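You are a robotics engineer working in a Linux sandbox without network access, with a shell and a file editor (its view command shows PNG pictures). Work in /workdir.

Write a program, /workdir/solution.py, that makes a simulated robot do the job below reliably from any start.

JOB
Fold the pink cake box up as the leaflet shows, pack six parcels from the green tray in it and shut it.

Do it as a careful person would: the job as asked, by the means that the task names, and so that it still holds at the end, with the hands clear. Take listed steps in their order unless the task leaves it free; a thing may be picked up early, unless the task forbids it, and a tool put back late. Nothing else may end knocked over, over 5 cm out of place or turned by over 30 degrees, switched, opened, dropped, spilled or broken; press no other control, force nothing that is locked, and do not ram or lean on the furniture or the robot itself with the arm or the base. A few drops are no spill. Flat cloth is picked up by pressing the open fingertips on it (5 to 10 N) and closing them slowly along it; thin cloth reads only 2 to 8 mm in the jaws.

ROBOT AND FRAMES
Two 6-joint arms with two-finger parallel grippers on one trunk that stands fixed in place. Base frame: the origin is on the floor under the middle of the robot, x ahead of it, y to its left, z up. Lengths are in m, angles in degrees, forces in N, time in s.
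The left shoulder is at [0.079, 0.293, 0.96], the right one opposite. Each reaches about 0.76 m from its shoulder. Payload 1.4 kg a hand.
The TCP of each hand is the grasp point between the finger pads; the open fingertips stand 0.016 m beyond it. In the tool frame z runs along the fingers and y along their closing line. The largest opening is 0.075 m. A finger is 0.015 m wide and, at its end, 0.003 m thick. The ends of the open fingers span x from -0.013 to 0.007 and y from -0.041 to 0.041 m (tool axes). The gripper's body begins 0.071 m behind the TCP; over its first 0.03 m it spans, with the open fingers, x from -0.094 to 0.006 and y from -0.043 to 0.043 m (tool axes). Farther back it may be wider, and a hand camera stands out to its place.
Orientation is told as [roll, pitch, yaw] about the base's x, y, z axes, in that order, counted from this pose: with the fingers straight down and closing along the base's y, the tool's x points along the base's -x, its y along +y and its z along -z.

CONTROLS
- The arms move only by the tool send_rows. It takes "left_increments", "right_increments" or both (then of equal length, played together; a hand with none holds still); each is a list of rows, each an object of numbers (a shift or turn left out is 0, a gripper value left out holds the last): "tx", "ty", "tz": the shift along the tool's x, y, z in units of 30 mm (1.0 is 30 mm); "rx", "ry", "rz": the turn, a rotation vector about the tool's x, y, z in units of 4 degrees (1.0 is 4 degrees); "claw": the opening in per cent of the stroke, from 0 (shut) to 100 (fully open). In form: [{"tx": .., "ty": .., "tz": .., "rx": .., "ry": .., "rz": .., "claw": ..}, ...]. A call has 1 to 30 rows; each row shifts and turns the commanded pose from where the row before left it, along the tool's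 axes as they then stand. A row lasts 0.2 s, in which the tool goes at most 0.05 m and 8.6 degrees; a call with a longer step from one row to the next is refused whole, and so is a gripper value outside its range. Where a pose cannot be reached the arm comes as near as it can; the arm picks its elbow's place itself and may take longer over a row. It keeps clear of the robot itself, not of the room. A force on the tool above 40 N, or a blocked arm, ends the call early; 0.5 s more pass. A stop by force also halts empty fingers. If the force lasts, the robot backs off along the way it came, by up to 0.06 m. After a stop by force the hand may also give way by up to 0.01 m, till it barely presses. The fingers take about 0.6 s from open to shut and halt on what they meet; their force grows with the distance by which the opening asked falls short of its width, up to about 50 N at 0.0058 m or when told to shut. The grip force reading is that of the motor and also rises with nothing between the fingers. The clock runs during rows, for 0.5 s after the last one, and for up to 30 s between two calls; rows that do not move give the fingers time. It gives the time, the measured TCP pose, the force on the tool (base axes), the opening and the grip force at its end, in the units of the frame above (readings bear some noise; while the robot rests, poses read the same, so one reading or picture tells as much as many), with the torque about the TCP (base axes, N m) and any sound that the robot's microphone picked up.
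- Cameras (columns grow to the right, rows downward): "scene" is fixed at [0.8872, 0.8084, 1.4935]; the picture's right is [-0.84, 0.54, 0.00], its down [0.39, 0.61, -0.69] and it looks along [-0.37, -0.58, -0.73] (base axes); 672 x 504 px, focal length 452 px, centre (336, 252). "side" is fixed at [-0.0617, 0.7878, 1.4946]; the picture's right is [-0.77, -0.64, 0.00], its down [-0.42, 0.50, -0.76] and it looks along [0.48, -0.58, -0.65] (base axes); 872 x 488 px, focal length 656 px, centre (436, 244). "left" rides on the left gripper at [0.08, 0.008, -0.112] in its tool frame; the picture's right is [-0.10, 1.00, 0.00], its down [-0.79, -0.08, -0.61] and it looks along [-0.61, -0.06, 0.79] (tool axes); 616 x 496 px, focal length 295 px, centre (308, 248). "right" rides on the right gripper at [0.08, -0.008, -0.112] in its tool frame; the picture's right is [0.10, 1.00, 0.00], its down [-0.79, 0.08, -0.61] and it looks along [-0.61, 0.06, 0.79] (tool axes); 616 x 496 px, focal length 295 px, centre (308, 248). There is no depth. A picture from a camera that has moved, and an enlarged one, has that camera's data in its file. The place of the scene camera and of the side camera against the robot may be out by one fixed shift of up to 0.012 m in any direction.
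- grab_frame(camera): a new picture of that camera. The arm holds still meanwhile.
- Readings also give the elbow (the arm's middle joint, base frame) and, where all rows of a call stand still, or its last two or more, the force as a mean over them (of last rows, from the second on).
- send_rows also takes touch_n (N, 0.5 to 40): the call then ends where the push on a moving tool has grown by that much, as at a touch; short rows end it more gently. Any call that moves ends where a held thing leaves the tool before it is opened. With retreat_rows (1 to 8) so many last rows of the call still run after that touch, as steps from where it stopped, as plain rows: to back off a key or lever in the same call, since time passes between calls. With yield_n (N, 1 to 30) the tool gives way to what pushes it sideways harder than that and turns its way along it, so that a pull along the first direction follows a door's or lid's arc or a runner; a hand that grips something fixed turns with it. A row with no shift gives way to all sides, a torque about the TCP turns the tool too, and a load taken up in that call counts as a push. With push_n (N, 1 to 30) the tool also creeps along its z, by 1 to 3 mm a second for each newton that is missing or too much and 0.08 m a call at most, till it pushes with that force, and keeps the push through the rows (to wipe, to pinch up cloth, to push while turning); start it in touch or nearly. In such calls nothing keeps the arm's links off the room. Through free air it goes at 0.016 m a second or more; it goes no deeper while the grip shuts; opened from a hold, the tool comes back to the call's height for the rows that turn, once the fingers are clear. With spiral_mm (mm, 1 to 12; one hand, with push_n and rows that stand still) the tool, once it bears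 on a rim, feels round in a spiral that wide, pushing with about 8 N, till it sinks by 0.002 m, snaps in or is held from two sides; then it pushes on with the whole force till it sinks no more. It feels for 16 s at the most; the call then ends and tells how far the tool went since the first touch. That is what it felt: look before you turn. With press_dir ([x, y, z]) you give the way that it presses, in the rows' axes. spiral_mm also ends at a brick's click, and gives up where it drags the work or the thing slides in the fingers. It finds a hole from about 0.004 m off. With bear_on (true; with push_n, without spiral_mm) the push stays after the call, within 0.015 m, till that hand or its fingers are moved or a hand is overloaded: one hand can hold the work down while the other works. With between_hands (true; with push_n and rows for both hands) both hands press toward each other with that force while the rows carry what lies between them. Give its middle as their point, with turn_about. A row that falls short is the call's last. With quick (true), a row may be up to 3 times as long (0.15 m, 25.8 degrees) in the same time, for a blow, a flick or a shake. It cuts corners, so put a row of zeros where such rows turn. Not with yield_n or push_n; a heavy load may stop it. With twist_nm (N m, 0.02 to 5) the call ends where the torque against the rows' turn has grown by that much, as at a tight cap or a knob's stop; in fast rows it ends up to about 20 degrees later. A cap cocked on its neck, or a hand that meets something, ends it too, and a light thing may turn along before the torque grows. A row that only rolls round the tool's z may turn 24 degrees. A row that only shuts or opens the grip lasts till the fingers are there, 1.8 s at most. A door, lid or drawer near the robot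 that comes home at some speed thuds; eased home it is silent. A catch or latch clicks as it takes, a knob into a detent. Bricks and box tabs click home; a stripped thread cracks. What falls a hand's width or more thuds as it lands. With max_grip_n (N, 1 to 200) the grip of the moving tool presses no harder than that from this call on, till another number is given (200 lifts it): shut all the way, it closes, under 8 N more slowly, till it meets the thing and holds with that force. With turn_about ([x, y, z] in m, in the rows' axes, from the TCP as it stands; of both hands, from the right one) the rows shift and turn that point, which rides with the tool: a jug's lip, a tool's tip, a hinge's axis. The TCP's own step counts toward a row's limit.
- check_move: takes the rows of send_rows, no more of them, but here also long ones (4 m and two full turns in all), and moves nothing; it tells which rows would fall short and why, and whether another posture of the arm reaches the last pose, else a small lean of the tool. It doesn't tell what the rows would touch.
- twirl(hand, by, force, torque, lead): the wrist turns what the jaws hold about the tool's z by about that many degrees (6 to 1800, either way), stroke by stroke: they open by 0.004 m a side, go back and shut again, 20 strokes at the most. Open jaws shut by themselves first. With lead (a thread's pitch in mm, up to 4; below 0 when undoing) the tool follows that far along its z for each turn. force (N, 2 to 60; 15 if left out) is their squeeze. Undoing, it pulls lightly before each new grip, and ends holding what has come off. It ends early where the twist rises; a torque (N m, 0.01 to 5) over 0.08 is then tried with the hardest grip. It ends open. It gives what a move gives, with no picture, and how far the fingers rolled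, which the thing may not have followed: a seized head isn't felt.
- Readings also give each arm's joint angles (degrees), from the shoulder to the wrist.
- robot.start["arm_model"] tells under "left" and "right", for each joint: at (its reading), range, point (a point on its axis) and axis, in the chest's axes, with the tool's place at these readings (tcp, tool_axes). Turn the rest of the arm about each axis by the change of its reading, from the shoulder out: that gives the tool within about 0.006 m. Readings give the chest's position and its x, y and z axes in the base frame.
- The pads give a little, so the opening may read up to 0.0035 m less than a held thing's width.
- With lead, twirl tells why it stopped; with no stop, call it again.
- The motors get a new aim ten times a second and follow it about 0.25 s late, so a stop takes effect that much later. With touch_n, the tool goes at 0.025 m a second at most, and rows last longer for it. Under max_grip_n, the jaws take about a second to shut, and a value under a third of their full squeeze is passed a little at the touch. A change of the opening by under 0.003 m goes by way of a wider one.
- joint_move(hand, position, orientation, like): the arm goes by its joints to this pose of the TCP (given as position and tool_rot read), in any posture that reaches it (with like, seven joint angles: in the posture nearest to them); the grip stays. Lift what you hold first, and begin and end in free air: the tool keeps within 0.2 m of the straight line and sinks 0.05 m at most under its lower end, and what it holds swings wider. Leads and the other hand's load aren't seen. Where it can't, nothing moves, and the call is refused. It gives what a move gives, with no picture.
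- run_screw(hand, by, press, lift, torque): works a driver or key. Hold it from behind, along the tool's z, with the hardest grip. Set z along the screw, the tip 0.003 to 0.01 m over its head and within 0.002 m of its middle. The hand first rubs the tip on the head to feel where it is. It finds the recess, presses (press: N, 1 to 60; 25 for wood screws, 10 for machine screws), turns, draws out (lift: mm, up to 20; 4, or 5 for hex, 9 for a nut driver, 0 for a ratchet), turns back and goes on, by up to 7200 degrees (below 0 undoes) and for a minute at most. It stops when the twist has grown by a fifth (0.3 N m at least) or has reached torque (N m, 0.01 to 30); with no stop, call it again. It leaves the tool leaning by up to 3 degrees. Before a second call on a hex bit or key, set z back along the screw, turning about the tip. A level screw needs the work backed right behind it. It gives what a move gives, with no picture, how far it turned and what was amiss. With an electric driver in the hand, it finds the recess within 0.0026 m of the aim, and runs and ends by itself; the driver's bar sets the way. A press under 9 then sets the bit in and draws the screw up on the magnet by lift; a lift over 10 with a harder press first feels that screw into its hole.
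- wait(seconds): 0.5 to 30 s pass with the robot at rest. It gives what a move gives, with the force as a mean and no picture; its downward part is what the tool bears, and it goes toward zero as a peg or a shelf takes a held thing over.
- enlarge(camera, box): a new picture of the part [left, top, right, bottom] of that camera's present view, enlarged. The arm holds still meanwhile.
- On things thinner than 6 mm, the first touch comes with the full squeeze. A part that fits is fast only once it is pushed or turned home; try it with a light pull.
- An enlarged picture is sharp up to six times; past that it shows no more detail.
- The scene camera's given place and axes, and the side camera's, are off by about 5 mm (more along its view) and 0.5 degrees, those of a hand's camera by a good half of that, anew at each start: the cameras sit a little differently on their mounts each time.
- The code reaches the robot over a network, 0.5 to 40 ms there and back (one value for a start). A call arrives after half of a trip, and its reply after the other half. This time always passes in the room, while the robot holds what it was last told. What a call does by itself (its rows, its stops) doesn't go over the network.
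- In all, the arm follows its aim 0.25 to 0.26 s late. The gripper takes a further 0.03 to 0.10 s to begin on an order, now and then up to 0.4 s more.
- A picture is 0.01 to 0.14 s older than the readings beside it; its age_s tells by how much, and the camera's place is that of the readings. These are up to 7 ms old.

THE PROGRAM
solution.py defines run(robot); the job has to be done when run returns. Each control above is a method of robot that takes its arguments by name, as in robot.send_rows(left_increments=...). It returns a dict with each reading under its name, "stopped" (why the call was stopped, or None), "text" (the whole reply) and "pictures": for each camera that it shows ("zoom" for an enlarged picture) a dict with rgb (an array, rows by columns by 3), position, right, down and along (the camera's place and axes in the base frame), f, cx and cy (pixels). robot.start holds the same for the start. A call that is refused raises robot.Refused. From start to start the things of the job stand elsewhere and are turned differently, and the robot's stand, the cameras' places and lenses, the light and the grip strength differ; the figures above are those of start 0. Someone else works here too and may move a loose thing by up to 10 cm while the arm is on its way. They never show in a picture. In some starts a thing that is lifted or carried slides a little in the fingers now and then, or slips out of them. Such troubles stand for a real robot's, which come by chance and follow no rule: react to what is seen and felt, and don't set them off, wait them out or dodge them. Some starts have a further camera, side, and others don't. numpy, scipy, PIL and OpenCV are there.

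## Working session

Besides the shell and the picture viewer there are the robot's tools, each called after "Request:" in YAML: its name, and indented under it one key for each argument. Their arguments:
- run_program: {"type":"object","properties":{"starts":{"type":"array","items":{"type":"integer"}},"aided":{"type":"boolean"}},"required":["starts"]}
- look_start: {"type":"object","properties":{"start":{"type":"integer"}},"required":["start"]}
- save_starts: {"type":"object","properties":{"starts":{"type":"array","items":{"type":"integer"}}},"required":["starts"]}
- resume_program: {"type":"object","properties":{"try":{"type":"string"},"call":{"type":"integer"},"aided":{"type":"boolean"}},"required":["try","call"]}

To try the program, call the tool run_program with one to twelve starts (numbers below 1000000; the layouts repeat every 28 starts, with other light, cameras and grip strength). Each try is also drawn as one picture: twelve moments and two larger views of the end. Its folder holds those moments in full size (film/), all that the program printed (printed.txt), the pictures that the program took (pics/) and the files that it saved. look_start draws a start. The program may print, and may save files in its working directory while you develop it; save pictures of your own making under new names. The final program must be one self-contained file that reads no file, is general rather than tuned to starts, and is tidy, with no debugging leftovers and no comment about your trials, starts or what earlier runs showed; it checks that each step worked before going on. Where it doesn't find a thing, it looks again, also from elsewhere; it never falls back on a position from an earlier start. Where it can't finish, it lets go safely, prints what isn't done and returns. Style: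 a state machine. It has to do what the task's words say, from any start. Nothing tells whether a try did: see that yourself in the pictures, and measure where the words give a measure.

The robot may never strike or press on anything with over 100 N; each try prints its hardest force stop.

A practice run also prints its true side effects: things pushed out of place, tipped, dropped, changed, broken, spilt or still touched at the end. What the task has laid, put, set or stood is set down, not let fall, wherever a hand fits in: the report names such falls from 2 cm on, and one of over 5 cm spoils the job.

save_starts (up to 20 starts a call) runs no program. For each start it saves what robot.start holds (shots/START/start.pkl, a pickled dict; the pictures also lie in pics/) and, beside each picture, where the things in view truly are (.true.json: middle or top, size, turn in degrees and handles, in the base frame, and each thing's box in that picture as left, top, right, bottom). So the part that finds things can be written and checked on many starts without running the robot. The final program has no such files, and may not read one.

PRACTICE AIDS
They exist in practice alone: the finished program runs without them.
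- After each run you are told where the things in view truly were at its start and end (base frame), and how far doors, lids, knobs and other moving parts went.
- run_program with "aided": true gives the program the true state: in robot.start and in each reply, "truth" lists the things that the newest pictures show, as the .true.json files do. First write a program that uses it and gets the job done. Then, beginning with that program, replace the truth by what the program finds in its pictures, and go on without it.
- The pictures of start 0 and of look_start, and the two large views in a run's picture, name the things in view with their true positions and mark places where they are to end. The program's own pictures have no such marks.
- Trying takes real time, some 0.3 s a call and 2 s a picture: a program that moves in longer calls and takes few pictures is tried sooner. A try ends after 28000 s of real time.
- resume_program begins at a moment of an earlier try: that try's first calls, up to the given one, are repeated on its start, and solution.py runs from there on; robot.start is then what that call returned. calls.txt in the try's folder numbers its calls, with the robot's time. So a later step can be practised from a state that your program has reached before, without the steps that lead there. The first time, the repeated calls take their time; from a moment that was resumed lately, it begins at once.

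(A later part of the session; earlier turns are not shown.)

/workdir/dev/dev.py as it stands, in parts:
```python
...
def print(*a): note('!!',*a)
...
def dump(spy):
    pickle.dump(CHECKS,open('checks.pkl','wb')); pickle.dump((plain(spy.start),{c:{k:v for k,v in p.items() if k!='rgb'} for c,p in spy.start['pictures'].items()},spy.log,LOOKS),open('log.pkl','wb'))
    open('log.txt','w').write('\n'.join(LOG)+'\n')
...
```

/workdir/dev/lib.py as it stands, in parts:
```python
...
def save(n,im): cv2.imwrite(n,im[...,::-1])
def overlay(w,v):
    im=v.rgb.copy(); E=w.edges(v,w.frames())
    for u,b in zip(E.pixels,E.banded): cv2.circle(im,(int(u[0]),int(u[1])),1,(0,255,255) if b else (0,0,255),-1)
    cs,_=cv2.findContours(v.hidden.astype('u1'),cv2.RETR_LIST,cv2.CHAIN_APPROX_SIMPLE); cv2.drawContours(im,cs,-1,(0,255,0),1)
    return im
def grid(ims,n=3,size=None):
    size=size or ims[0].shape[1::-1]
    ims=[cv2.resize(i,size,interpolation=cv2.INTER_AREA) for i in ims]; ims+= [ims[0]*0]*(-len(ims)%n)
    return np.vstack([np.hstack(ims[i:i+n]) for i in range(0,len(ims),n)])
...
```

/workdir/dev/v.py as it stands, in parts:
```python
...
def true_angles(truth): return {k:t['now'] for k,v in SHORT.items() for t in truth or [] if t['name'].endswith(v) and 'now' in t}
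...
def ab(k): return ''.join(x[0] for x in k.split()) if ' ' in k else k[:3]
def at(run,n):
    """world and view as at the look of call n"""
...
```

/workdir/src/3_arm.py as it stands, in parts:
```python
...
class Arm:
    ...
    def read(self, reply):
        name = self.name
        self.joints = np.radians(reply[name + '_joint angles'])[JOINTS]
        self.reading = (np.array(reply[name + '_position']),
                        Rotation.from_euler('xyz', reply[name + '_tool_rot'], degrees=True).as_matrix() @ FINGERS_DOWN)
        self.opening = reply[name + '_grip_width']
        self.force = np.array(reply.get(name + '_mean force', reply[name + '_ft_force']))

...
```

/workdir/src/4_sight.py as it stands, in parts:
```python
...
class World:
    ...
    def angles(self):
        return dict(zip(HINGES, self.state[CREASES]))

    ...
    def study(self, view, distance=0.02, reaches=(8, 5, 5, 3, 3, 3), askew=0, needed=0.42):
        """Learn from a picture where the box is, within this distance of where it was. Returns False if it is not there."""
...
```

```bash
cd /workdir; cat src/4_sight.py | sed -n 95,475p
```

```text
            return (np.clip(np.where(banded, sample(bands, pixels), contrast), -0.1, 1) - 0.3).sum(-1)

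        return match

    @cached_property
    def pink(self):
        """A coarse picture: 1 where it is pink, -1 for other colours, and 0 where the box may be hidden."""
        pink = np.clip((blurred(self.magenta, 1.5) - 0.08) / 0.1, -1, 1)
        pink[self.hidden | (self.rgb[..., 1] > 245) | (self.magenta < -0.45)] = 0
        height, width = np.array(pink.shape) // COARSE
        return cv2.resize(pink[:height * COARSE, :width * COARSE], (width, height), interpolation=cv2.INTER_AREA)

    def area_match(self, frames):
        """The pink, less the other colours, that these panels cover (in pixels)."""
        return COARSE ** 2 * (self.pink * self.silhouette(frames, COARSE)).sum()

    def silhouette(self, frames, shrink=1):
        """Which pixels these panels cover, in a picture made smaller by this factor."""
        mask = np.zeros(np.array(self.hidden.shape) // shrink, np.uint8)
        for name, (fold, shift) in frames.items():
            corners = PANELS[name][3] @ fold[:, :2].T + shift
            depths = self.depth(corners) - 0.02
            if depths.min() < 0:
                corners = np.array([point for a, b, da, db in zip(corners, np.roll(corners, -1, 0), depths, np.roll(depths, -1))
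                                    for point in [a] * int(da > 0) + ([a + (b - a) * da / (da - db)] if da * db < 0 else [])])
            if len(corners):
                cv2.fillPoly(mask, [np.round(16 * (self.project(corners) / shrink - 0.5)).astype(np.int32)], 1, shift=4)
        return mask

    def behind_robot(self):
        mask = np.zeros(self.rgb.shape[:2], np.uint8)
        for arm in self.world.arms.values():
            for body in arm.bodies()[:4 if arm is self.arm else None]:
                if (self.depth(body) > 0.02).all() or arm is self.arm:
                    corners = np.clip(self.project(body), -5000, 5000).astype(np.int32)
                    cv2.fillConvexPoly(mask, cv2.convexHull(corners), 1)
        return cv2.dilate(mask, np.ones((13, 13))) > 0

    def shows(self, points):
        """Which of the points lie in the picture and not behind the robot."""
        pixels, (height, width) = self.project(points), self.hidden.shape
        shown = (self.depth(points) > 0.03) & (pixels > 3).all(1) & (pixels < [width - 3, height - 3]).all(1)
        shown[shown] = ~self.hidden[pixels[shown, 1].astype(int), pixels[shown, 0].astype(int)]
        return shown


class World:
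    """What is known of the arms' errors and of the box; every picture refines it (a Kalman filter)."""

    def __init__(self, start):
        self.state, self.cover = np.zeros(STATES), np.zeros((STATES, STATES))
        self.arms = {name: Arm(name, start, self.state[part]) for name, part in ERRORS.items()}
        for name, part in ERRORS.items():
            self.cover[part, part] = self.arms[name].error_spread()
        self.doubt(SCENE, [np.radians(0.6)] * 3 + [0.01] * 3)
        self.doubt(BOX, [1e-3] * 3 + [1e-4] * 3)
        self.doubt(CREASES, [0.3] * len(HINGES))
        self.state[BOX.stop - 1] = TABLE + CARD / 2
        self.blocks, self.loose, self.table_edge = {}, {}, 0.

    def doubt(self, part, spread):
        self.cover[part, part] += np.diag(np.square(spread))

    def box_may_move(self, distance, degrees):
        self.doubt(BOX, [0, 0, np.radians(degrees), distance, distance, 0])

    def expect(self, hinge, angle, spread):
        k = CREASES.start + HINGES.index(hinge)
        self.state[k], self.cover[k], self.cover[:, k] = angle, 0, 0
        self.cover[k, k] = spread ** 2
        self.loose = {hinges: ballot for hinges, ballot in self.loose.items() if hinge not in hinges}

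    def loosen(self, hinge, least, most):
        self.loosen_together([hinge], np.arange(least, most + 0.1, 2)[:, None])

    def loosen_together(self, hinges, options):
        """From now on, the pictures vote on which of these sets of angles the creases have."""
        options = np.array(options, float)
        for hinge, angles in zip(hinges, options.T):
            self.expect(hinge, np.median(angles), 30)
        self.loose[tuple(hinges)] = options, np.zeros(len(options))

    @property
    def angles(self):
        return dict(zip(HINGES, self.state[CREASES]))

    @property
    def box_axes(self):
        tilt_x, tilt_y, yaw = self.state[BOX][:3]
        return turn([tilt_x, tilt_y, 0]) @ turn([0, 0, yaw])

    @property
    def box_place(self):
        return self.state[BOX][3:].copy()

    @property
    def box_lie(self):
        """The box's x, y and turn on the table."""
        return np.array([*self.box_place[:2], np.degrees(self.state[BOX][2])])

    @box_lie.setter
    def box_lie(self, lie):
        self.state[BOX][2:5] = np.radians(lie[2]), lie[0], lie[1]

    def move_box(self, pivot, shift, degrees):
        place = pivot + about(UP, degrees) @ (self.box_place - pivot) + shift
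        self.box_lie = *place[:2], self.box_lie[2] + degrees

    def outline(self, panels=tuple(PANELS)):
        """The corners of these panels in the room."""
        return np.vstack([PANELS[name][3] @ fold[:, :2].T + shift for name, (fold, shift) in self.frames().items() if name in panels])

    def in_room(self, points):
        return self.box_place + np.asarray(points) @ self.box_axes.T

    def in_box(self, points):
        return (np.asarray(points) - self.box_place) @ self.box_axes

    def frames(self, angles=None):
        axes, place = self.box_axes, self.box_place
        return {name: (axes @ fold, place + axes @ shift)
                for name, (fold, shift) in panel_frames(angles or self.angles).items()}

    def gaps(self, points, ignore=(), angles=None):
        """How far the points are from the table and the things on it."""
        gaps = points[..., 2] - TABLE - CARD
        for name, (fold, shift) in self.frames(angles).items():
            outline = PANELS[name][3]
            if name not in ignore and (outline @ fold[2, :2]).max() + shift[2] > TABLE + 0.006:
                low, high = np.r_[outline.min(0), -CARD / 2], np.r_[outline.max(0), CARD / 2]
                gaps = np.minimum(gaps, gap_to_block((points - shift) @ fold, low, high))
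        for place, axes, half in self.blocks.values():
            gaps = np.minimum(gaps, gap_to_block((points - place) @ axes, -half, half))
        return gaps

    def room_for(self, hand, tcps, tools, opening, ignore=(), angles=None, other=None, berth=0.008, rough=False):
        """For each pose of a hand, the room that it has to spare; below 0 it comes too near to something.

        The other arm is given a berth. It counts where it stands, unless blocks are given in its stead.
        """
        skin, needed = (values[::13 if rough else 1] for values in hand_skin(opening))
        points = tcps[:, None] + skin @ np.swapaxes(tools, 1, 2)
        spare = (self.gaps(points, ignore, angles) - needed).min(1)
        other = self.arms[OTHER[hand]].blocks() if other is None else other
        if other:
            spine = self.arms[hand].spine(self.arms[hand].reach(tcps, tools)[0])
            points, needed = np.hstack([points, spine]), np.r_[needed, [LINK] * spine.shape[1]] + berth
            low, high = points.min((0, 1)), points.max((0, 1))
            for place, axes, half in other:
                if gap_to_block(place, low, high) < np.linalg.norm(half) + 0.08:
                    spare = np.minimum(spare, (gap_to_block((points - place) @ axes, -half, half) - needed).min(1))
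        return spare

    def edges(self, view, frames, which=None):
        """Those of the edge points that the view should show.

        Against the table an edge is an outline: one that points up shows its white cut, and counts at the far face of
        the card, the others at the near one. Against more card, only the band of a cut edge is to be seen.
        """
        index = np.arange(len(EDGE_OWNER)) if which is None else np.flatnonzero(which)
        owner, kind = EDGE_OWNER[index], EDGE_KIND[index]
        folds, shifts = (np.array(v)[owner] for v in zip(*frames.values()))
        points = np.einsum('nij,nj->ni', folds, EDGE_PLACE[index]) + shifts
        outward, face = np.einsum('nij,nj->ni', folds, EDGE_NORMAL[index]), folds[:, :, 2]
        rays = (view.place - points) / np.linalg.norm(view.place - points, axis=1, keepdims=True)
        facing = (rays * face).sum(1)
        cut = (outward[:, 2] > 0.35) & ((rays * outward).sum(1) > 0.25)
        pixels = view.project(points)
        along = view.project(points + 1e-4 * cross(face, outward)) - pixels
        normals = along[:, ::-1] * [1, -1] / (np.linalg.norm(along, axis=1, keepdims=True) + 1e-12)
        normals *= np.where((normals * (view.project(points + 1e-4 * outward) - pixels)).sum(1) < 0, -1, 1)[:, None]
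        card = view.silhouette(frames)
        beyond, within = (sample(card, np.clip(pixels + side * normals, -9, 9999))[0] > 0 for side in (4, -4))
        banded = cut & (kind == 'cut') & beyond & within
        points = points + face * (np.where(cut == (facing > 0), -CARD / 2, CARD / 2) * ~banded)[:, None]
        seen = view.shows(points) & (banded | (~beyond | (kind == 'slot')) & (np.abs(facing) > 0.1))
        for k, (name, (fold, shift)) in enumerate(frames.items()):
            eye, ends = (view.place - shift) @ fold, (points - shift) @ fold
            through = seen & (owner != k) & (ends[:, 2] * eye[2] < 0)
            if through.any():
                share = ends[through, 2:] / (ends[through, 2:] - eye[2])
                seen[through] = ~inside(PANELS[name][3], ends[through] + share * (eye - ends[through]))
        return Edges(owner[seen], points[seen], view.project(points[seen]), normals[seen], face[seen, 2] > 0.97, cut[seen], banded[seen])

    def edge_slopes(self, view, frames, points, normals, owner):
        """How far the edge points move along their pixel normals with each part of the state."""
        pull = view.pixel_slopes(points, normals)
        slopes = -np.hstack([cross(points - view.place, pull), pull]) @ view.slopes
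        slopes[:, BOX] = np.hstack([cross(points - self.box_place, pull), pull])
        for index, name in enumerate(PANELS):
            mine = owner == index
            while PANELS[name][0] and mine.any():
                (fold, shift), (parent, hinge, out, _) = frames[name], PANELS[name]
                motion = cross(fold @ cross(out, UP), points[mine] - fold @ hinge - shift)
                slopes[mine, CREASES.start + HINGES.index(name)] = np.radians((motion * pull[mine]).sum(1))
                name = parent
        return slopes

    def fresh_play(self):
        self.state[PLAY], self.cover[PLAY], self.cover[:, PLAY] = 0, 0, 0
        self.doubt(PLAY, [np.radians(0.12)] * 3 + [0.0004] * 3)

    def fit_box(self, view, reaches):
        """Lay the model's edges on those in the picture. Returns the share found and the number looked for."""
        self.fresh_play()
        before, known = self.state.copy(), np.linalg.inv(self.cover)
        coarse, fine = blurred(view.pinkness, 2) / 0.02, blurred(view.pinkness, 1) / 0.025
        blue, magenta = blurred(view.log[..., 2], 0.7) / 0.05, blurred(np.clip(view.magenta, -0.2, 0.3), 1) / 0.04
        for reach in reaches:
            view.locate()
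            frames = self.frames()
            edges = self.edges(view, frames)
            if len(edges.points) < 20:
                self.state[:] = before
                return 0., len(edges.points)
            offsets, strengths = np.select(
                [edges.banded, edges.flat, edges.cut, True],
                [find_steps(image, edges.pixels, edges.normals, reach, image is view.bands)
                 for image in (view.bands, *((coarse, coarse) if reach > 6 else (blue, fine)), magenta)])
            slopes = self.edge_slopes(view, frames, edges.points, edges.normals, edges.owner)
            trust, step = np.clip(strengths, 0, 1), np.zeros(STATES)
            for _ in range(5):
                misses = offsets - slopes @ step
                weights = trust / (1 + (4 * misses / reach) ** 2) ** 2 / (reach / 2.5) ** 2
                information = known + slopes.T @ (slopes * weights[:, None])
                step = np.linalg.solve(information, slopes.T @ (weights * offsets) - known @ (self.state - before))
            self.state += step
        self.cover = np.linalg.inv(information)
        self.cover = (self.cover + self.cover.T) / 2
        view.locate()
        return np.mean((np.abs(misses) < 1.2 + 0.0003 * view.f / view.depth(edges.points)) & (trust > 0.5)), len(misses)

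    def search_place(self, view, distance, degrees):
        """Try places and turns of the box for the best match with the picture."""
        edges = self.edges(view, self.frames(), ~edges_of(carried_by(self.unseen())))
        if len(edges.points) < 20:
            return
        points, normals, banded = (v[::1 + len(v) // 150] for v in (edges.points, edges.normals, edges.banded))
        match = view.edge_match(max(3, 0.09 * distance * view.f / np.median(view.depth(points))))
        steps, middle, best = np.linspace(-distance, distance, 21), points.mean(0), (-np.inf,)
        shifts = np.stack(np.meshgrid(steps, steps, [0.]), -1).reshape(-1, 3)
        for yaw in np.linspace(-degrees, degrees, 11):
            turned = middle + (points - middle) @ about(UP, yaw).T
            scores = (match(view.project(turned + shifts[:, None]), normals, banded)
                      - 8 * np.linalg.norm(shifts, axis=1) / distance - 8 * abs(yaw) / degrees)
            if scores.max() > best[0]:
                best = scores.max(), shifts[scores.argmax()], yaw
        self.move_box(middle, *best[1:])

    def search_table(self, view, margin=40):
        """Of all places and likely turns of the box, take those in which it covers the most pink in a picture from afar."""
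        pink = np.pad(view.pink, margin)
        for yaws in (range(-84, 85, 12), range(-16, 17, 4), range(-6, 7, 2)):
            start, pixel, found = self.box_lie, view.project(self.box_place), []
            for yaw in yaws:
                self.box_lie = start + [0, 0, yaw]
                scores = cv2.matchTemplate(pink, view.silhouette(self.frames(), COARSE).astype(np.float32), cv2.TM_CCORR)
                _, score, _, corner = cv2.minMaxLoc(scores)
                found.append((score, *view.on_level(pixel + COARSE * (np.array(corner) - margin), TABLE)[:2], wrapped(start[2] + yaw)))
            self.box_lie = max(found)[1:]

    def unseen(self):
        return [hinge for hinges, (_, votes) in self.loose.items() if not votes.any() for hinge in hinges]

    def search_creases(self, view):
        """Add the picture's votes for the angles of the loose creases."""
        edge_match, unseen = view.edge_match(3), self.unseen()
        for hinges, (options, votes) in list(self.loose.items()):
            mine, votes = edges_of(carried_by(hinges)), votes.copy()
            scale = (np.median(view.depth(self.outline(carried_by(hinges)))) / view.f) ** 2 / 6e-5
            for k, option in enumerate(options):
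                frames = self.frames({**self.angles, **dict(zip(hinges, option))})
                edges = self.edges(view, frames, mine)
                votes[k] += scale * view.area_match(frames) + (edge_match(edges.pixels, edges.normals, edges.banded)[0] if len(edges.pixels) else 0)
            if np.ptp(votes) > 3:
                best = options[votes.argmax()]
                if hinges[0] in unseen or np.abs(best - [self.angles[hinge] for hinge in hinges]).max() > 5:
                    for hinge, angle in zip(hinges, best):
                        self.expect(hinge, angle, 4)
                self.loose[hinges] = options, votes - votes.max()

    def study(self, view, distance=0.02, reaches=(8, 5, 5, 3, 3, 3), askew=0, needed=0.42):
        """Learn from a picture where the box is, within this distance of where it was. Returns False if it is not there."""
        before = best = self.state.copy(), self.cover.copy(), dict(self.loose)
        counts = []
        for search in sorted({0, min(distance, 0.02), distance}):
            self.recall(view, *before)
            self.doubt(CREASES, [0.5] * len(HINGES))
            if askew:
                self.aim_roughly(view, askew)
            if search > 0.02:
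                self.search_place(view, search, 200 * search)
            if search:
                self.search_place(view, 0.02, 5)
            if distance:
                self.box_may_move(0.004, 1.5)
            self.search_creases(view)
            share, count = self.fit_box(view, reaches)
            counts.append(count)
            if share > needed and count > 30:
                best, needed = (self.state.copy(), self.cover.copy(), dict(self.loose)), share + 0.06
            if needed > 0.9:
                break
        self.recall(view, *best)
        return best is not before or counts[0] <= 30

    def recall(self, view, state, cover, loose):
        self.state[:], self.cover, self.loose = state, cover.copy(), dict(loose)
        view.locate()

    def aim_roughly(self, view, degrees):
        """Turn a camera of uncertain aim till the card's outline falls on pink."""
        pinkness, edges = blurred(view.pinkness, 2.5), self.edges(view, self.frames())
        rays = np.column_stack([(edges.pixels - view.centre) / view.f, np.ones(len(edges.pixels))])
        steps = np.radians(np.arange(-degrees, degrees + 0.1))

        def score(change):
            turned = rays @ turn(change)
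            moved = view.centre + view.f * turned[:, :2] / turned[:, 2:]
            return (sample(pinkness, moved - 4 * edges.normals) - sample(pinkness, moved + 4 * edges.normals)).sum()

        if len(rays) > 20:
            best = max(((a, b, c) for a in steps for b in steps for c in np.radians([-3, 0, 3])), key=score)
            self.measure(view.slopes[:3], view.axes @ best, np.radians(1.5))
            view.locate()

    def measure(self, slopes, misses, spread):
        gain = self.cover @ slopes.T @ np.linalg.inv(slopes @ self.cover @ slopes.T + spread ** 2 * np.eye(len(misses)))
        self.state += gain @ misses
        self.cover = self.cover - gain @ slopes @ self.cover

    def fit_fingertips(self, view):
        """Find the open fingertips in a hand's own picture: they tell how its camera is mounted."""
        arm, found = view.arm, 0
        grey = blurred(view.log.mean(2), 0.8)
        for side in (1, -1):
            self.fresh_play()
            view.locate()
            tcp, tool = arm.pose
            corners = (mm((5, 7.2, -10), (5, 2.7, 15), (5, 2, 16), (5, 0.4, 16), (4, 0, 16), (-6, 0, 16), (-18, 0, 3))
                       + [0, arm.opening / 2, 0]) * [1, side, 1]
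            pixels = view.project(tcp + corners @ tool.T)
            line = np.vstack([np.linspace(a, b, n + 2)[1:-1] for a, b, n in zip(pixels, pixels[1:], (10, 2, 4, 2, 6, 4))])
            normals = np.vstack([[unit([(b - a)[1], (a - b)[0]])] * n
                                 for a, b, n in zip(pixels, pixels[1:], (10, 2, 4, 2, 6, 4))]) * -side
            shift = np.zeros(2)
            for reach, pitch in ((24, 1), (1.5, 0.125)):
                shifts = shift + np.stack(np.meshgrid(*[np.arange(-reach, reach + 0.01, pitch)] * 2), -1).reshape(-1, 2)
                moved = line + shifts[:, None]
                contrast = sample(grey, moved + normals) - sample(grey, moved - normals)
                score = np.minimum(contrast, 0.25 if pitch == 1 else 9).mean(1)
                shift = shifts[score.argmax()]
            if np.percentile(contrast[score.argmax()], 15) > 0.15:
                apex = np.repeat([tcp + tool @ corners[2]], 2, 0)
                pull = view.pixel_slopes(apex, np.eye(2))
                slopes, k = np.zeros((2, STATES)), ERRORS[arm.name].start + MOUNT.start
                slopes[:, k:k + 6] = -np.hstack([cross(apex - view.place, pull) @ tool, pull @ tool])
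                self.measure(slopes, shift, 0.5)
                found += 1
        view.locate()
        return found


def edges_of(panels):
    return np.isin(EDGE_OWNER, [index for index, name in enumerate(PANELS) if name in panels])


def gap_to_block(points, low, high):
    beyond = np.maximum(low - points, points - high)
    return np.linalg.norm(np.maximum(beyond, 0), axis=-1) + np.minimum(beyond.max(-1), 0)


def find_steps(image, pixels, normals, reach, peaks=False):
    """Along each normal, how far off the image falls most steeply (or peaks), and by how much."""
    steps = np.arange(-reach, reach + 0.1, 0.5)
    profile = sample(image, pixels[:, None] + steps[:, None] * normals[:, None])
    falls, steps = profile[:, 1:-1] if peaks else profile[:, :-2] - profile[:, 2:], steps[1:-1]
    best = np.clip((falls * np.exp(-0.5 * (steps / reach) ** 2)).argmax(1), 1, len(steps) - 2)
    left, middle, right = (falls[np.arange(len(best)), best + k] for k in (-1, 0, 1))
    between = np.clip(0.5 * (left - right) / np.minimum(left - 2 * middle + right, -1e-9), -1, 1)
    return steps[best] + 0.5 * between, middle
```

View /tmp/a.png

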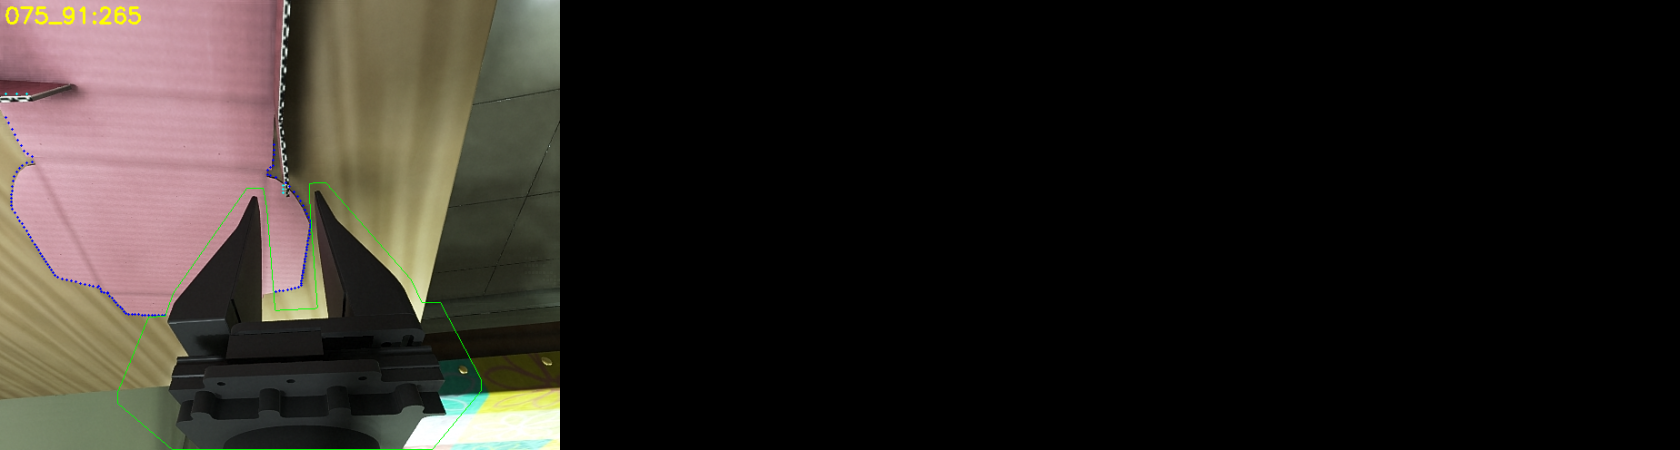

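```bash
cd /workdir; for d in runs/07[2-5]_start*; do grep -H "see l turn_ear" $d/log.txt | grep -o "^[^ ]*\|[nf][fb]e=[-0-9]*([-0-9]*)" | tr '\n' ' ' | sed 's/runs\/[0-9a-z_]*\/log.txt:[0-9]* //2g'; echo; done | cut -c1-220 | tail -48
```

```text
runs/073_start28/log.txt:196 nfe=-10(-10) nfe=90(89) ffe=-19(-18) ffe=90(89) fbe=-19(-19) fbe=88(89) nbe=21(-10) nbe=-10(-10) nbe=89(89) 
runs/073_start31/log.txt:163 nfe=-4(-5) nfe=90(89) nbe=-14(-5) ffe=-19(-18) ffe=90(89) fbe=-18(-18) fbe=88(90) nbe=-14(-5) nbe=-5(-5) nbe=88(89) 
runs/073_start32/log.txt:203 ffe=-14(-21) nfe=-7(-8) ffe=-14(-21) nfe=90(89) ffe=-22(-21) ffe=90(89) fbe=-22(-21) fbe=89(90) nbe=-1(-8) nbe=89(89) 
runs/073_start33/log.txt:196 nfe=1(-0) nfe=90(89) nbe=-16(-0) ffe=-17(-16) ffe=89(89) fbe=-16(-16) fbe=88(89) nbe=-16(-0) nbe=0(-0) nbe=88(89) 
runs/073_start35/log.txt:157 nfe=-7(-8) nfe=90(89) ffe=-15(-14) ffe=89(89) fbe=-15(-14) fbe=87(88) nbe=11(-8) nbe=89(89) 
runs/073_start36/log.txt:189 nfe=-0(-0) nbe=-14(-0) nfe=90(89) nbe=-14(-0) ffe=-19(-18) ffe=90(89) fbe=-19(-18) fbe=83(84) nbe=-14(-0) nbe=-0(-0) nbe=89(89) 
runs/073_start38/log.txt:183 nfe=-6(-6) nfe=90(89) ffe=-15(-15) ffe=90(89) fbe=-16(-15) fbe=90(90) nbe=14(-7) nbe=89(89) 
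runs/073_start43/log.txt:196 nfe=-10(-10) nfe=90(89) ffe=-18(-16) ffe=89(88) fbe=1(-16) fbe=89(89) nbe=10(-10) nbe=89(90) 
runs/073_start46/log.txt:194 nfe=-7(-8) nfe=90(89) ffe=-11(-10) ffe=90(89) fbe=-10(-10) fbe=88(90) nbe=-8(-8) nbe=89(89) 
runs/073_start49/log.txt:210 nfe=-5(-6) nfe=90(89) ffe=-13(-12) ffe=89(89) fbe=-16(-12) fbe=89(90) nbe=6(-6) nbe=89(89) 
runs/073_start51/log.txt:201 nfe=8(-13) nfe=90(89) ffe=-14(-13) ffe=90(89) fbe=-13(-13) fbe=86(88) nbe=4(-14) nbe=88(89) 
runs/073_start53/log.txt:206 nfe=-4(-5) nfe=90(90) ffe=-10(-9) ffe=89(89) fbe=-10(-9) fbe=89(89) nbe=-5(-5) nbe=89(89) 
runs/074_start56/log.txt:245 nfe=-5(-5) nfe=90(89) ffe=-12(-11) ffe=89(89) fbe=-12(-12) fbe=91(90) nbe=-6(-5) nbe=88(89) 
runs/074_start57/log.txt:178 nfe=-10(-10) nfe=90(89) ffe=-13(-12) ffe=90(89) fbe=-13(-12) fbe=90(90) nbe=-11(-10) nbe=89(89) 
runs/074_start58/log.txt:189 nfe=-10(-10) nfe=90(89) ffe=-18(-17) ffe=90(89) fbe=-18(-18) fbe=90(90) nbe=4(-10) nbe=88(89) 
runs/074_start62/log.txt:171 nfe=-9(-9) nfe=90(89) ffe=-12(-11) ffe=90(89) fbe=-12(-11) fbe=90(90) nbe=-10(-10) nbe=89(89) 
runs/074_start63/log.txt:207 nfe=-11(-11) nfe=90(89) ffe=-13(-12) ffe=90(89) fbe=-13(-12) fbe=90(90) nbe=-6(-12) nbe=89(89) 
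runs/074_start64/log.txt:156 nfe=-0(-0) nbe=-13(-1) nfe=90(89) nbe=-13(-1) ffe=-14(-13) ffe=90(89) fbe=-14(-13) fbe=90(90) nbe=-13(-1) nbe=-0(-1) nbe=89(89) 
runs/074_start65/log.txt:196 nfe=-8(-9) nfe=90(89) ffe=-19(-18) ffe=90(89) fbe=-22(-19) fbe=90(90) nbe=-9(-9) nbe=89(89) 
runs/074_start67/log.txt:166 nfe=-0(-1) nbe=-16(-1) nfe=90(89) nbe=-16(-1) ffe=-10(-9) ffe=90(89) fbe=-10(-9) fbe=90(90) nbe=-15(-1) nbe=-0(-1) nbe=89(89) 
runs/074_start68/log.txt:156 nfe=-4(-8) nfe=90(89) ffe=-11(-11) ffe=90(89) fbe=-13(-11) fbe=90(90) nbe=-8(-8) nbe=88(89) 
runs/074_start77/log.txt:199 nfe=-7(-7) nfe=90(89) ffe=-20(-20) ffe=90(89) fbe=-21(-21) fbe=89(90) nbe=-8(-7) nbe=89(89) 
runs/074_start79/log.txt:187 nfe=-12(-14) nfe=90(89) ffe=-15(-14) ffe=90(89) fbe=-15(-15) fbe=88(89) nbe=19(-14) nbe=-11(-14) nbe=88(89) 
runs/074_start82/log.txt:216 nfe=-6(-5) nfe=90(89) ffe=-15(-15) ffe=90(89) fbe=-16(-16) fbe=90(90) nbe=-6(-5) nbe=88(89) 
runs/075_start100/log.txt:177 nfe=-9(-10) nfe=90(89) ffe=-19(-18) ffe=90(89) fbe=-19(-18) fbe=90(90) nbe=4(-10) nbe=89(89) 
runs/075_start101/log.txt:185 nfe=-11(-11) nfe=90(89) ffe=-12(-12) ffe=90(90) fbe=-13(-12) fbe=90(90) nbe=-12(-12) nbe=89(89) 
runs/075_start102/log.txt:219 nfe=-6(-6) nfe=90(89) ffe=-15(-14) ffe=89(88) fbe=-17(-14) fbe=89(90) nbe=-7(-6) nbe=88(89) 
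runs/075_start103/log.txt:182 nfe=-10(-11) nfe=90(89) ffe=-11(-11) ffe=90(90) fbe=-12(-11) fbe=89(90) nbe=20(-11) nbe=-11(-11) nbe=89(89) 
runs/075_start104/log.txt:193 nfe=-6(-6) nfe=90(89) ffe=-10(-10) ffe=90(89) fbe=-12(-10) fbe=90(90) nbe=-7(-6) nbe=89(89) 
runs/075_start106/log.txt:252 nfe=11(-12) nfe=90(89) ffe=-13(-14) ffe=90(89) fbe=-6(-14) fbe=90(90) nbe=-0(-12) nbe=88(89) 
runs/075_start107/log.txt:183 nfe=-10(-12) nfe=90(89) ffe=-10(-9) ffe=90(89) fbe=-10(-10) fbe=90(90) nbe=-13(-12) nbe=88(89) 
runs/075_start110/log.txt:212 nfe=-4(-5) nfe=90(89) nfe=90(90) ffe=-11(-11) ffe=89(89) fbe=-12(-11) fbe=90(90) nbe=-6(-5) nbe=89(89) 
runs/075_start91/log.txt:209 nfe=-9(-9) nfe=90(89) ffe=-18(-17) ffe=90(89) fbe=-17(-17) fbe=90(90) nbe=10(-9) 
runs/075_start92/log.txt:171 nfe=-8(-1) nbe=-16(-1) nfe=89(89) nbe=-16(-1) ffe=-10(-10) ffe=90(89) fbe=-11(-10) fbe=88(89) nbe=-16(-1) nbe=-3(-1) nbe=89(89) 
runs/075_start97/log.txt:182 nfe=-5(-7) nfe=90(89) ffe=-13(-12) ffe=90(90) fbe=-12(-12) fbe=89(89) nbe=-8(-7) nbe=89(89) 
runs/075_start98/log.txt:215 nfe=-6(-8) nfe=90(89) ffe=-12(-11) ffe=90(89) fbe=-12(-11) fbe=91(90) nbe=-10(-9) nbe=89(89) grep: runs/072_start7/log.txt: No such file or directory
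```

```bash
cd /workdir; sed -n 60,95p src/4_sight.py; cat dev/rb.py | head -30; cat dev/lib.py | head -40; ls dev
```

```text
            slopes[:, PLAY] = np.eye(6)
            slopes[3:, PLAY.start:PLAY.start + 3] = cross(np.eye(3), place - tcp).T
        self.slopes = slopes

    def depth(self, points):
        return (points - self.place) @ self.axes[:, 2]

    def project(self, points):
        seen = (points - self.place) @ self.axes
        return self.centre + self.f * seen[..., :2] / np.maximum(seen[..., 2:], 0.004)

    def on_level(self, pixels, height):
        """Where the rays of these pixels meet a level plane."""
        rays = np.concatenate([(pixels - self.centre) / self.f, np.ones_like(pixels[..., :1])], -1) @ self.axes.T
        return self.place + rays * (height - self.place[2]) / np.minimum(rays[..., 2:], -1e-3)

    def pixel_slopes(self, points, normals):
        """Pixels that the points move along the normals for each metre in the room."""
        seen = (points - self.place) @ self.axes
        slope = np.column_stack([normals, -(normals * seen[:, :2]).sum(1) / seen[:, 2]]) * self.f / seen[:, 2:]
        return slope @ self.axes.T

    @cached_property
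    def bands(self):
        """How much each pixel looks like the grey cut edge of the card, seen against more card."""
        magenta = np.clip(self.magenta, -0.05, 0.35)
        return (blurred(magenta, 5) - blurred(magenta, 1.5)) / 0.05

    def edge_match(self, reach):
        """A function that scores edge points: by the band there, or by how much more like card it is inside than outside."""
        cardness = blurred(self.pinkness / 0.2 + self.log[..., 2] / 2 + np.clip(self.magenta, -0.15, 0.25) / 0.6, 0.43 * reach)
        bands = cv2.dilate(self.bands, np.ones((int(reach) // 2 * 2 + 1,) * 2))

        def match(pixels, normals, banded):
            contrast = sample(cardness, pixels - reach * normals) - sample(cardness, pixels + reach * normals)
            return (np.clip(np.where(banded, sample(bands, pixels), contrast), -0.1, 1) - 0.3).sum(-1)
__name__='x'
exec(open('/workdir/dev/v.py').read())
for run in sys.argv[1:]:
  for dd in sorted(glob.glob(f'/workdir/runs/{run}*')):
    d,st,log,L=opened(dd.split('/')[-1]); w=World(st)
    for i,e in enumerate(log):
        if e['call']=='wait' and e['args']['seconds']==8:
            x=log[i-1]; w.state[:]=x['state']; a=w.arms['left']; a.read(x['reply']); p,R=a.pose; Rb=w.box_axes.T@R
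            T=true_angles(x['reply'].get('truth')); aft=next((true_angles(y['reply'].get('truth')) for y in log[i+1:] if 'back' in true_angles(y['reply'].get('truth'))),{})
            y=[y for y in log[:i-1] if y['call']=='send_rows' and 'left_increments' in y['args']][-1]; a.read(y['reply']); s=w.in_box(a.pose[0]+a.pose[1]@TIP)*1e3
            bef=next((true_angles(y['reply'].get('truth')) for y in log[i-2::-1] if 'back' in true_angles(y['reply'].get('truth'))),{})
            print(d[14:],e['n'],'z',Rb[:,2].round(2),'x',Rb[:,0].round(2),'start',s.round(),'top lid',T.get('lid'),'back',T.get('back'),'before',bef.get('back'),'after',aft.get('back'),aft.get('lid'),'rows',x['args']['left_increments'])
import glob,pickle,sys,time
for _f in sorted(glob.glob('/workdir/src/*.py')): exec(compile(open(_f).read(),_f,'exec'))
np.set_printoptions(suppress=True,linewidth=200,precision=2)
def save(n,im): cv2.imwrite(n,im[...,::-1])
def overlay(w,v):
    im=v.rgb.copy(); E=w.edges(v,w.frames())
    for u,b in zip(E.pixels,E.banded): cv2.circle(im,(int(u[0]),int(u[1])),1,(0,255,255) if b else (0,0,255),-1)
    cs,_=cv2.findContours(v.hidden.astype('u1'),cv2.RETR_LIST,cv2.CHAIN_APPROX_SIMPLE); cv2.drawContours(im,cs,-1,(0,255,0),1)
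    return im
def grid(ims,n=3,size=None):
    size=size or ims[0].shape[1::-1]
    ims=[cv2.resize(i,size,interpolation=cv2.INTER_AREA) for i in ims]; ims+= [ims[0]*0]*(-len(ims)%n)
    return np.vstack([np.hstack(ims[i:i+n]) for i in range(0,len(ims),n)])
class Fake:
    def __init__(s,start): s.start=start
def load(run,tag):
    d=pickle.loads(pickle.load(open(glob.glob(f'/workdir/runs/{run}*/checks.pkl')[0],'rb'))[tag])
    w=World(d['start']); w.state[:]=d['state']; w.cover=d['cover']; w.blocks=d.get('blocks',{}); m=Mover(Fake(d['start']),w); m.aims=d['aims']; m.trims=d['trims']; m.reply=d['reply']
    for h,a in w.arms.items(): a.read(d['reply']); a.command=d['cmd'][h]
    return m,w
def looks(run):
    start,L=pickle.load(open(glob.glob(f'/workdir/runs/{run}*/looks.pkl')[0],'rb'))
    return start,L
def at_look(start,l):
    w=World(start); w.state[:]=l['state']; w.cover=l['cover'].astype('f8')
    for h,a in w.arms.items(): a.read(l['reply'])
    return w,View(w,l['cam'],l['pic'])
SHORT={'near':'left side','far':'right side','near wing':'left lid wing','far wing':'right lid wing','rim':'wall top','inner':'inner wall','front':'front wall','back':'back wall','near front ear':'left front ear','far front ear':'right front ear','near back ear':'left back ear','far back ear':'right back ear','lid':'box lid','tuck':'tuck'}
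def tnow(l,part):
    r=[t['now'] for t in l['truth'] or [] if t['name'].endswith(SHORT.get(part,part)) and 'now' in t]
    return r[0] if r else None
import json
def start(k): return pickle.load(open(f'/workdir/shots/{k}/start.pkl','rb'))
def truth(k):
    T=[]
    for f in sorted(glob.glob(f'/workdir/shots/{k}/pics/*.true.json')):
        d=json.load(open(f))
        for t in (d if isinstance(d,list) else d.get('things')):
            if not any(t['name']==u['name'] and t.get('centre')==u.get('centre') for u in T): T.append(t)
    return T
a1.py
a2.py
a3.py
a4.py
a5.py
a6.py
base.py
common.py
dev.py
dev_old.py
drift.py
dry.py
e1.py
e10.py
e11.py
e12.py
e13.py
e14.py
e15.py
e16.py
e17.py
e18.py
e19.py
e2.py
e20.py
e21.py
e22.py
e23.py
e3.py
e4.py
e5.py
e6.py
e7.py
e8.py
e9.py
ed.py
feas.py
fit0.py
flat.py
lib.py
maps.py
model.py
nips.py
pic.py
rb.py
revision.py
t1.py
t2.py
t3.py
t4.py
t5.py
t6.py
tk.py
tr.py
tr2.py
v.py
x.py
```

```bash
cd /workdir; grep -n "study" -A22 dev/dev.py | head -70
```

```text
33:_study,_fit=World.study,World.fit_box
34-def fit(w,v,r): w.fits.append(_fit(w,v,r)); w.last=max(w.fits); return w.fits[-1]
35:def study(w,v,*a,**kw):
36-    spy=SPY[0]; lie=w.box_lie; w.fits=[]
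37-    LOOKS.append(dict(n=spy.n,cam=v.arm.name if v.arm else 'scene',state=w.state.copy(),cover=w.cover.astype('f4'),loose=dict(w.loose),args=a))
38:    ok=_study(w,v,*a,**kw); T=true_angles(spy.truth); B=true_box(spy.truth); LOOKS[-1].update(ok=ok,fit=w.last)
39-    fr=sys._getframe(1)
40-    while fr.f_code.co_name in('glance','look','confirm','begin','second_opinion'): fr=fr.f_back
41-    note('  see',LOOKS[-1]['cam'][0],fr.f_code.co_name,','.join('%.2f'%f[0] for f in w.fits)+'/%d'%w.last[1],'' if ok else 'BAD','d',((w.box_lie-lie)*[1e3,1e3,1]).round().astype(int),
42-         *(['e',((w.box_lie-B)*[1e3,1e3,1]).round().astype(int)] if B else []),
43-         *['%s=%.0f%s'%(ab(k),w.angles[k],'(%.0f)'%T[k] if k in T else '') for k in HINGES if k in sum(w.loose,()) or k in T and abs(T[k]-w.angles[k])>6])
44-    return ok
45:World.study,World.fit_box=study,fit
46-JOB=('state','interrupted','setbacks','working_x','tray','hold','rolled','waiting','packed')
47-def plain(r): return {k:v for k,v in r.items() if k not in('pictures','truth')}
48-def checkpoint(job):
49-    m,w=job.mover,job.world; st=plain(m.robot.start); st['pictures']={c:{k:(v if k!='rgb' else v.shape) for k,v in p.items()} for c,p in m.robot.start['pictures'].items()}
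50-    j={k:v for k,v in vars(job).items() if k not in('world','mover')}; j['hold']=job.hold and tuple(job.hold); j['waiting']=[tuple(p) for p in job.waiting]
51-    CHECKS[m.robot.n]=pickle.dumps(dict(n=m.robot.n,start=st,state=w.state,cover=w.cover,blocks=w.blocks,loose=w.loose,aims=m.aims,trims=m.trims,pins=m.pins,clicks=m.clicks,cmd={h:a.command for h,a in w.arms.items()},reply=plain(m.reply),job=j))
52-def restore(robot,d):
53-    spy=Spy(robot,d['n']); spy.start=d['start']
54-    for p in spy.start['pictures'].values(): p['rgb']=np.zeros(p['rgb'],'u1')
55-    job=Job(spy); w,m=job.world,job.mover; vars(job).update(d['job']); job.hold=job.hold and Hold(*job.hold); job.waiting=[Parcel(*p) for p in job.waiting]
56-    w.state[:]=d['state']; w.cover,w.blocks=d['cover'],d['blocks']; w.loose={h:b for h,b in d['loose'].items() if not isinstance(h,str)}; m.aims,m.trims,m.reply,m.pins=d['aims'],d['trims'],d['reply'],d['pins']; m.clicks=d.get('clicks',0)
57-    for h,a in w.arms.items(): a.read(d['reply']); a.command=d['cmd'][h]
58-    return job
59-def dump(spy):
60-    pickle.dump(CHECKS,open('checks.pkl','wb')); pickle.dump((plain(spy.start),{c:{k:v for k,v in p.items() if k!='rgb'} for c,p in spy.start['pictures'].items()},spy.log,LOOKS),open('log.pkl','wb'))
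61-    open('log.txt','w').write('\n'.join(LOG)+'\n')
62-def run(robot):
63-    job=restore(robot,pickle.loads(zlib.decompress(base64.b64decode(RESUME)))) if RESUME else Job(Spy(robot))
64-    spy=job.mover.robot; SPY[:]=[spy]; spy.world,spy.mover=job.world,job.mover
65-    try:
66-        while job.state not in('done',UNTIL) and sum(job.setbacks.values())<MOST_SETBACKS:
67-            checkpoint(job); note('STATE',job.state,'t=%.0f'%spy.time,(job.world.box_lie*[1e3,1e3,1]).round().astype(int),' '.join('%s=%.0f'%(ab(k),v) for k,v in true_angles(spy.truth).items() if abs(v)>2))
```

```bash
cd /workdir; cat > dev/reg.py <<'EOF'
"""reg.py out pattern fn(s) : redo the saved looks (of these callers) with the present src; keeps errors against the truth"""
import sys
__name__='x'
exec(open('/workdir/dev/v.py').read())
import functools
opened=functools.lru_cache(2)(opened)
out,pat,fns=sys.argv[1],sys.argv[2],sys.argv[3].split(',')
if len(sys.argv)>4: exec(sys.argv[4])
R={}
for dd in sorted(glob.glob('/workdir/runs/'+pat)):
    run=dd.split('/')[-1]
    if not glob.glob(dd+'/log.pkl'): continue
    d,st,log,L=opened(run); E={e['n']:e for e in log}
    for l in L:
        e=E.get(l['n'])
        if not e or not l['loose'] or not (fns==['all'] or any(x[0] in fns for x in e['where'][:6])): continue
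        try: w,v,e=at(run,l['n'])
        except Exception as x: continue
        if 'prep' in globals() and prep(w,e) is False: continue
        T=true_angles(e['reply'].get('truth')); hs=sum(w.loose,())
        ok=w.study(v,*l['args'])
        R[run,l['n']]=ok,{h:(round(w.angles[h]),round(T[h])) for h in hs if h in T},w.box_lie
pickle.dump(R,open(out,'wb'))
err=np.array([abs(a-b) for ok,H,_ in R.values() for a,b in H.values()])
print(len(R),'looks; not ok',sum(not r[0] for r in R.values()),'errs >3,6,10,15:',[(err>k).sum() for k in(3,6,10,15)],'of',len(err))
print([(k[0][2:3]+k[0][9:],k[1],ab(h),*x) for k,r in R.items() for h,x in r[1].items() if abs(x[0]-x[1])>6])
EOF
time timeout 560 python3 dev/reg.py /tmp/r0.pkl '07[345]_start*' turn_ear "prep=lambda w,e: any(o.max()<60 and 'ear' in h[0] for h,(o,_) in w.loose.items())"
```

```text
147 looks; not ok 0 errs >3,6,10,15: [np.int64(21), np.int64(18), np.int64(15), np.int64(11)] of 147
[('328', 250, 'nbe', 21, -10), ('332', 257, 'nbe', -1, -8), ('335', 211, 'nbe', 11, -8), ('338', 238, 'nbe', 14, -7), ('343', 234, 'fbe', 1, -16), ('343', 251, 'nbe', 10, -10), ('349', 265, 'nbe', 6, -6), ('351', 201, 'nfe', 8, -13), ('351', 254, 'nbe', 4, -14), ('458', 244, 'nbe', 4, -10), ('479', 242, 'nbe', 19, -14), ('5100', 230, 'nbe', 4, -10), ('5103', 236, 'nbe', 20, -11), ('5106', 252, 'nfe', 11, -12), ('5106', 288, 'fbe', -6, -14), ('5106', 305, 'nbe', 0, -12), ('591', 265, 'nbe', 10, -9), ('592', 171, 'nfe', -8, -1)]
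real	0m27.891s
user	0m49.156s
sys	0m0.674s
```

```bash
cd /workdir; cp -r src bak/src_075b; cat > /tmp/e1.py <<'EOF'
__name__='x'
exec(open('/workdir/dev/v.py').read())
ims=[]
for r,n in (('073_start28',250),('073_start51',201),('075_start106',252),('075_start91',265),('073_start43',234),('075_start92',171)):
    w,v,e=at(r,n); T=true_angles(e['reply']['truth']); h=[h for h in w.loose if 'ear' in h[0]][-1]
    w0=w.state.copy(); w.study(v); print(r,n,h,T[h[0]],np.round(w.loose[h][1]).astype(int))
    im=overlay(w,v); ims.append(cv2.resize(im[60:300,180:440],None,fx=2.2,fy=2.2))
save('/tmp/a.png',grid(ims,3))
EOF
python3 /tmp/e1.py
```

```text
073_start28 250 ('near back ear',) -10.3 [-5 -5 -5 -4 -5 -4 -3 -3 -3 -3 -3 -2 -1 -2 -4 -2 -3 -2 -2 -2 -1 -2 -3 -2 -1 -1  0]
073_start51 201 ('near front ear',) -13.4 [ -9  -9  -9  -8  -8  -7  -6  -5  -5  -5  -6  -7  -7  -7  -7  -6  -6  -3   0  -1  -6 -10 -11 -11 -11 -11 -11]
075_start106 252 ('near front ear',) -12.2 [-10 -10 -10 -10 -10 -10  -9  -9  -8  -6  -5  -1   0  -4  -7 -10 -12 -11  -8  -5   0   0  -4  -9  -9  -9  -9]
075_start91 265 ('near back ear',) -9.4 [-6 -7 -6 -6 -6 -5 -5 -5 -5 -5 -4 -4 -3 -4 -5 -5 -5 -4 -4 -3 -1  0 -2 -4 -3 -4 -4]
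073_start43 234 ('far back ear',) -16.0 [-15 -14 -11  -6  -4  -5  -5  -5  -5  -7  -7  -9 -13  -6  -1  -1   0  -1  -5  -7  -7  -7  -7  -6  -6  -6  -6]
075_start92 171 ('near front ear',) -0.8 [-5 -6 -6 -5 -5 -5 -5 -4 -3 -3 -2 -1  0  0 -2 -3 -3 -4 -5 -7 -7 -6 -6 -6 -7 -7 -7]
```

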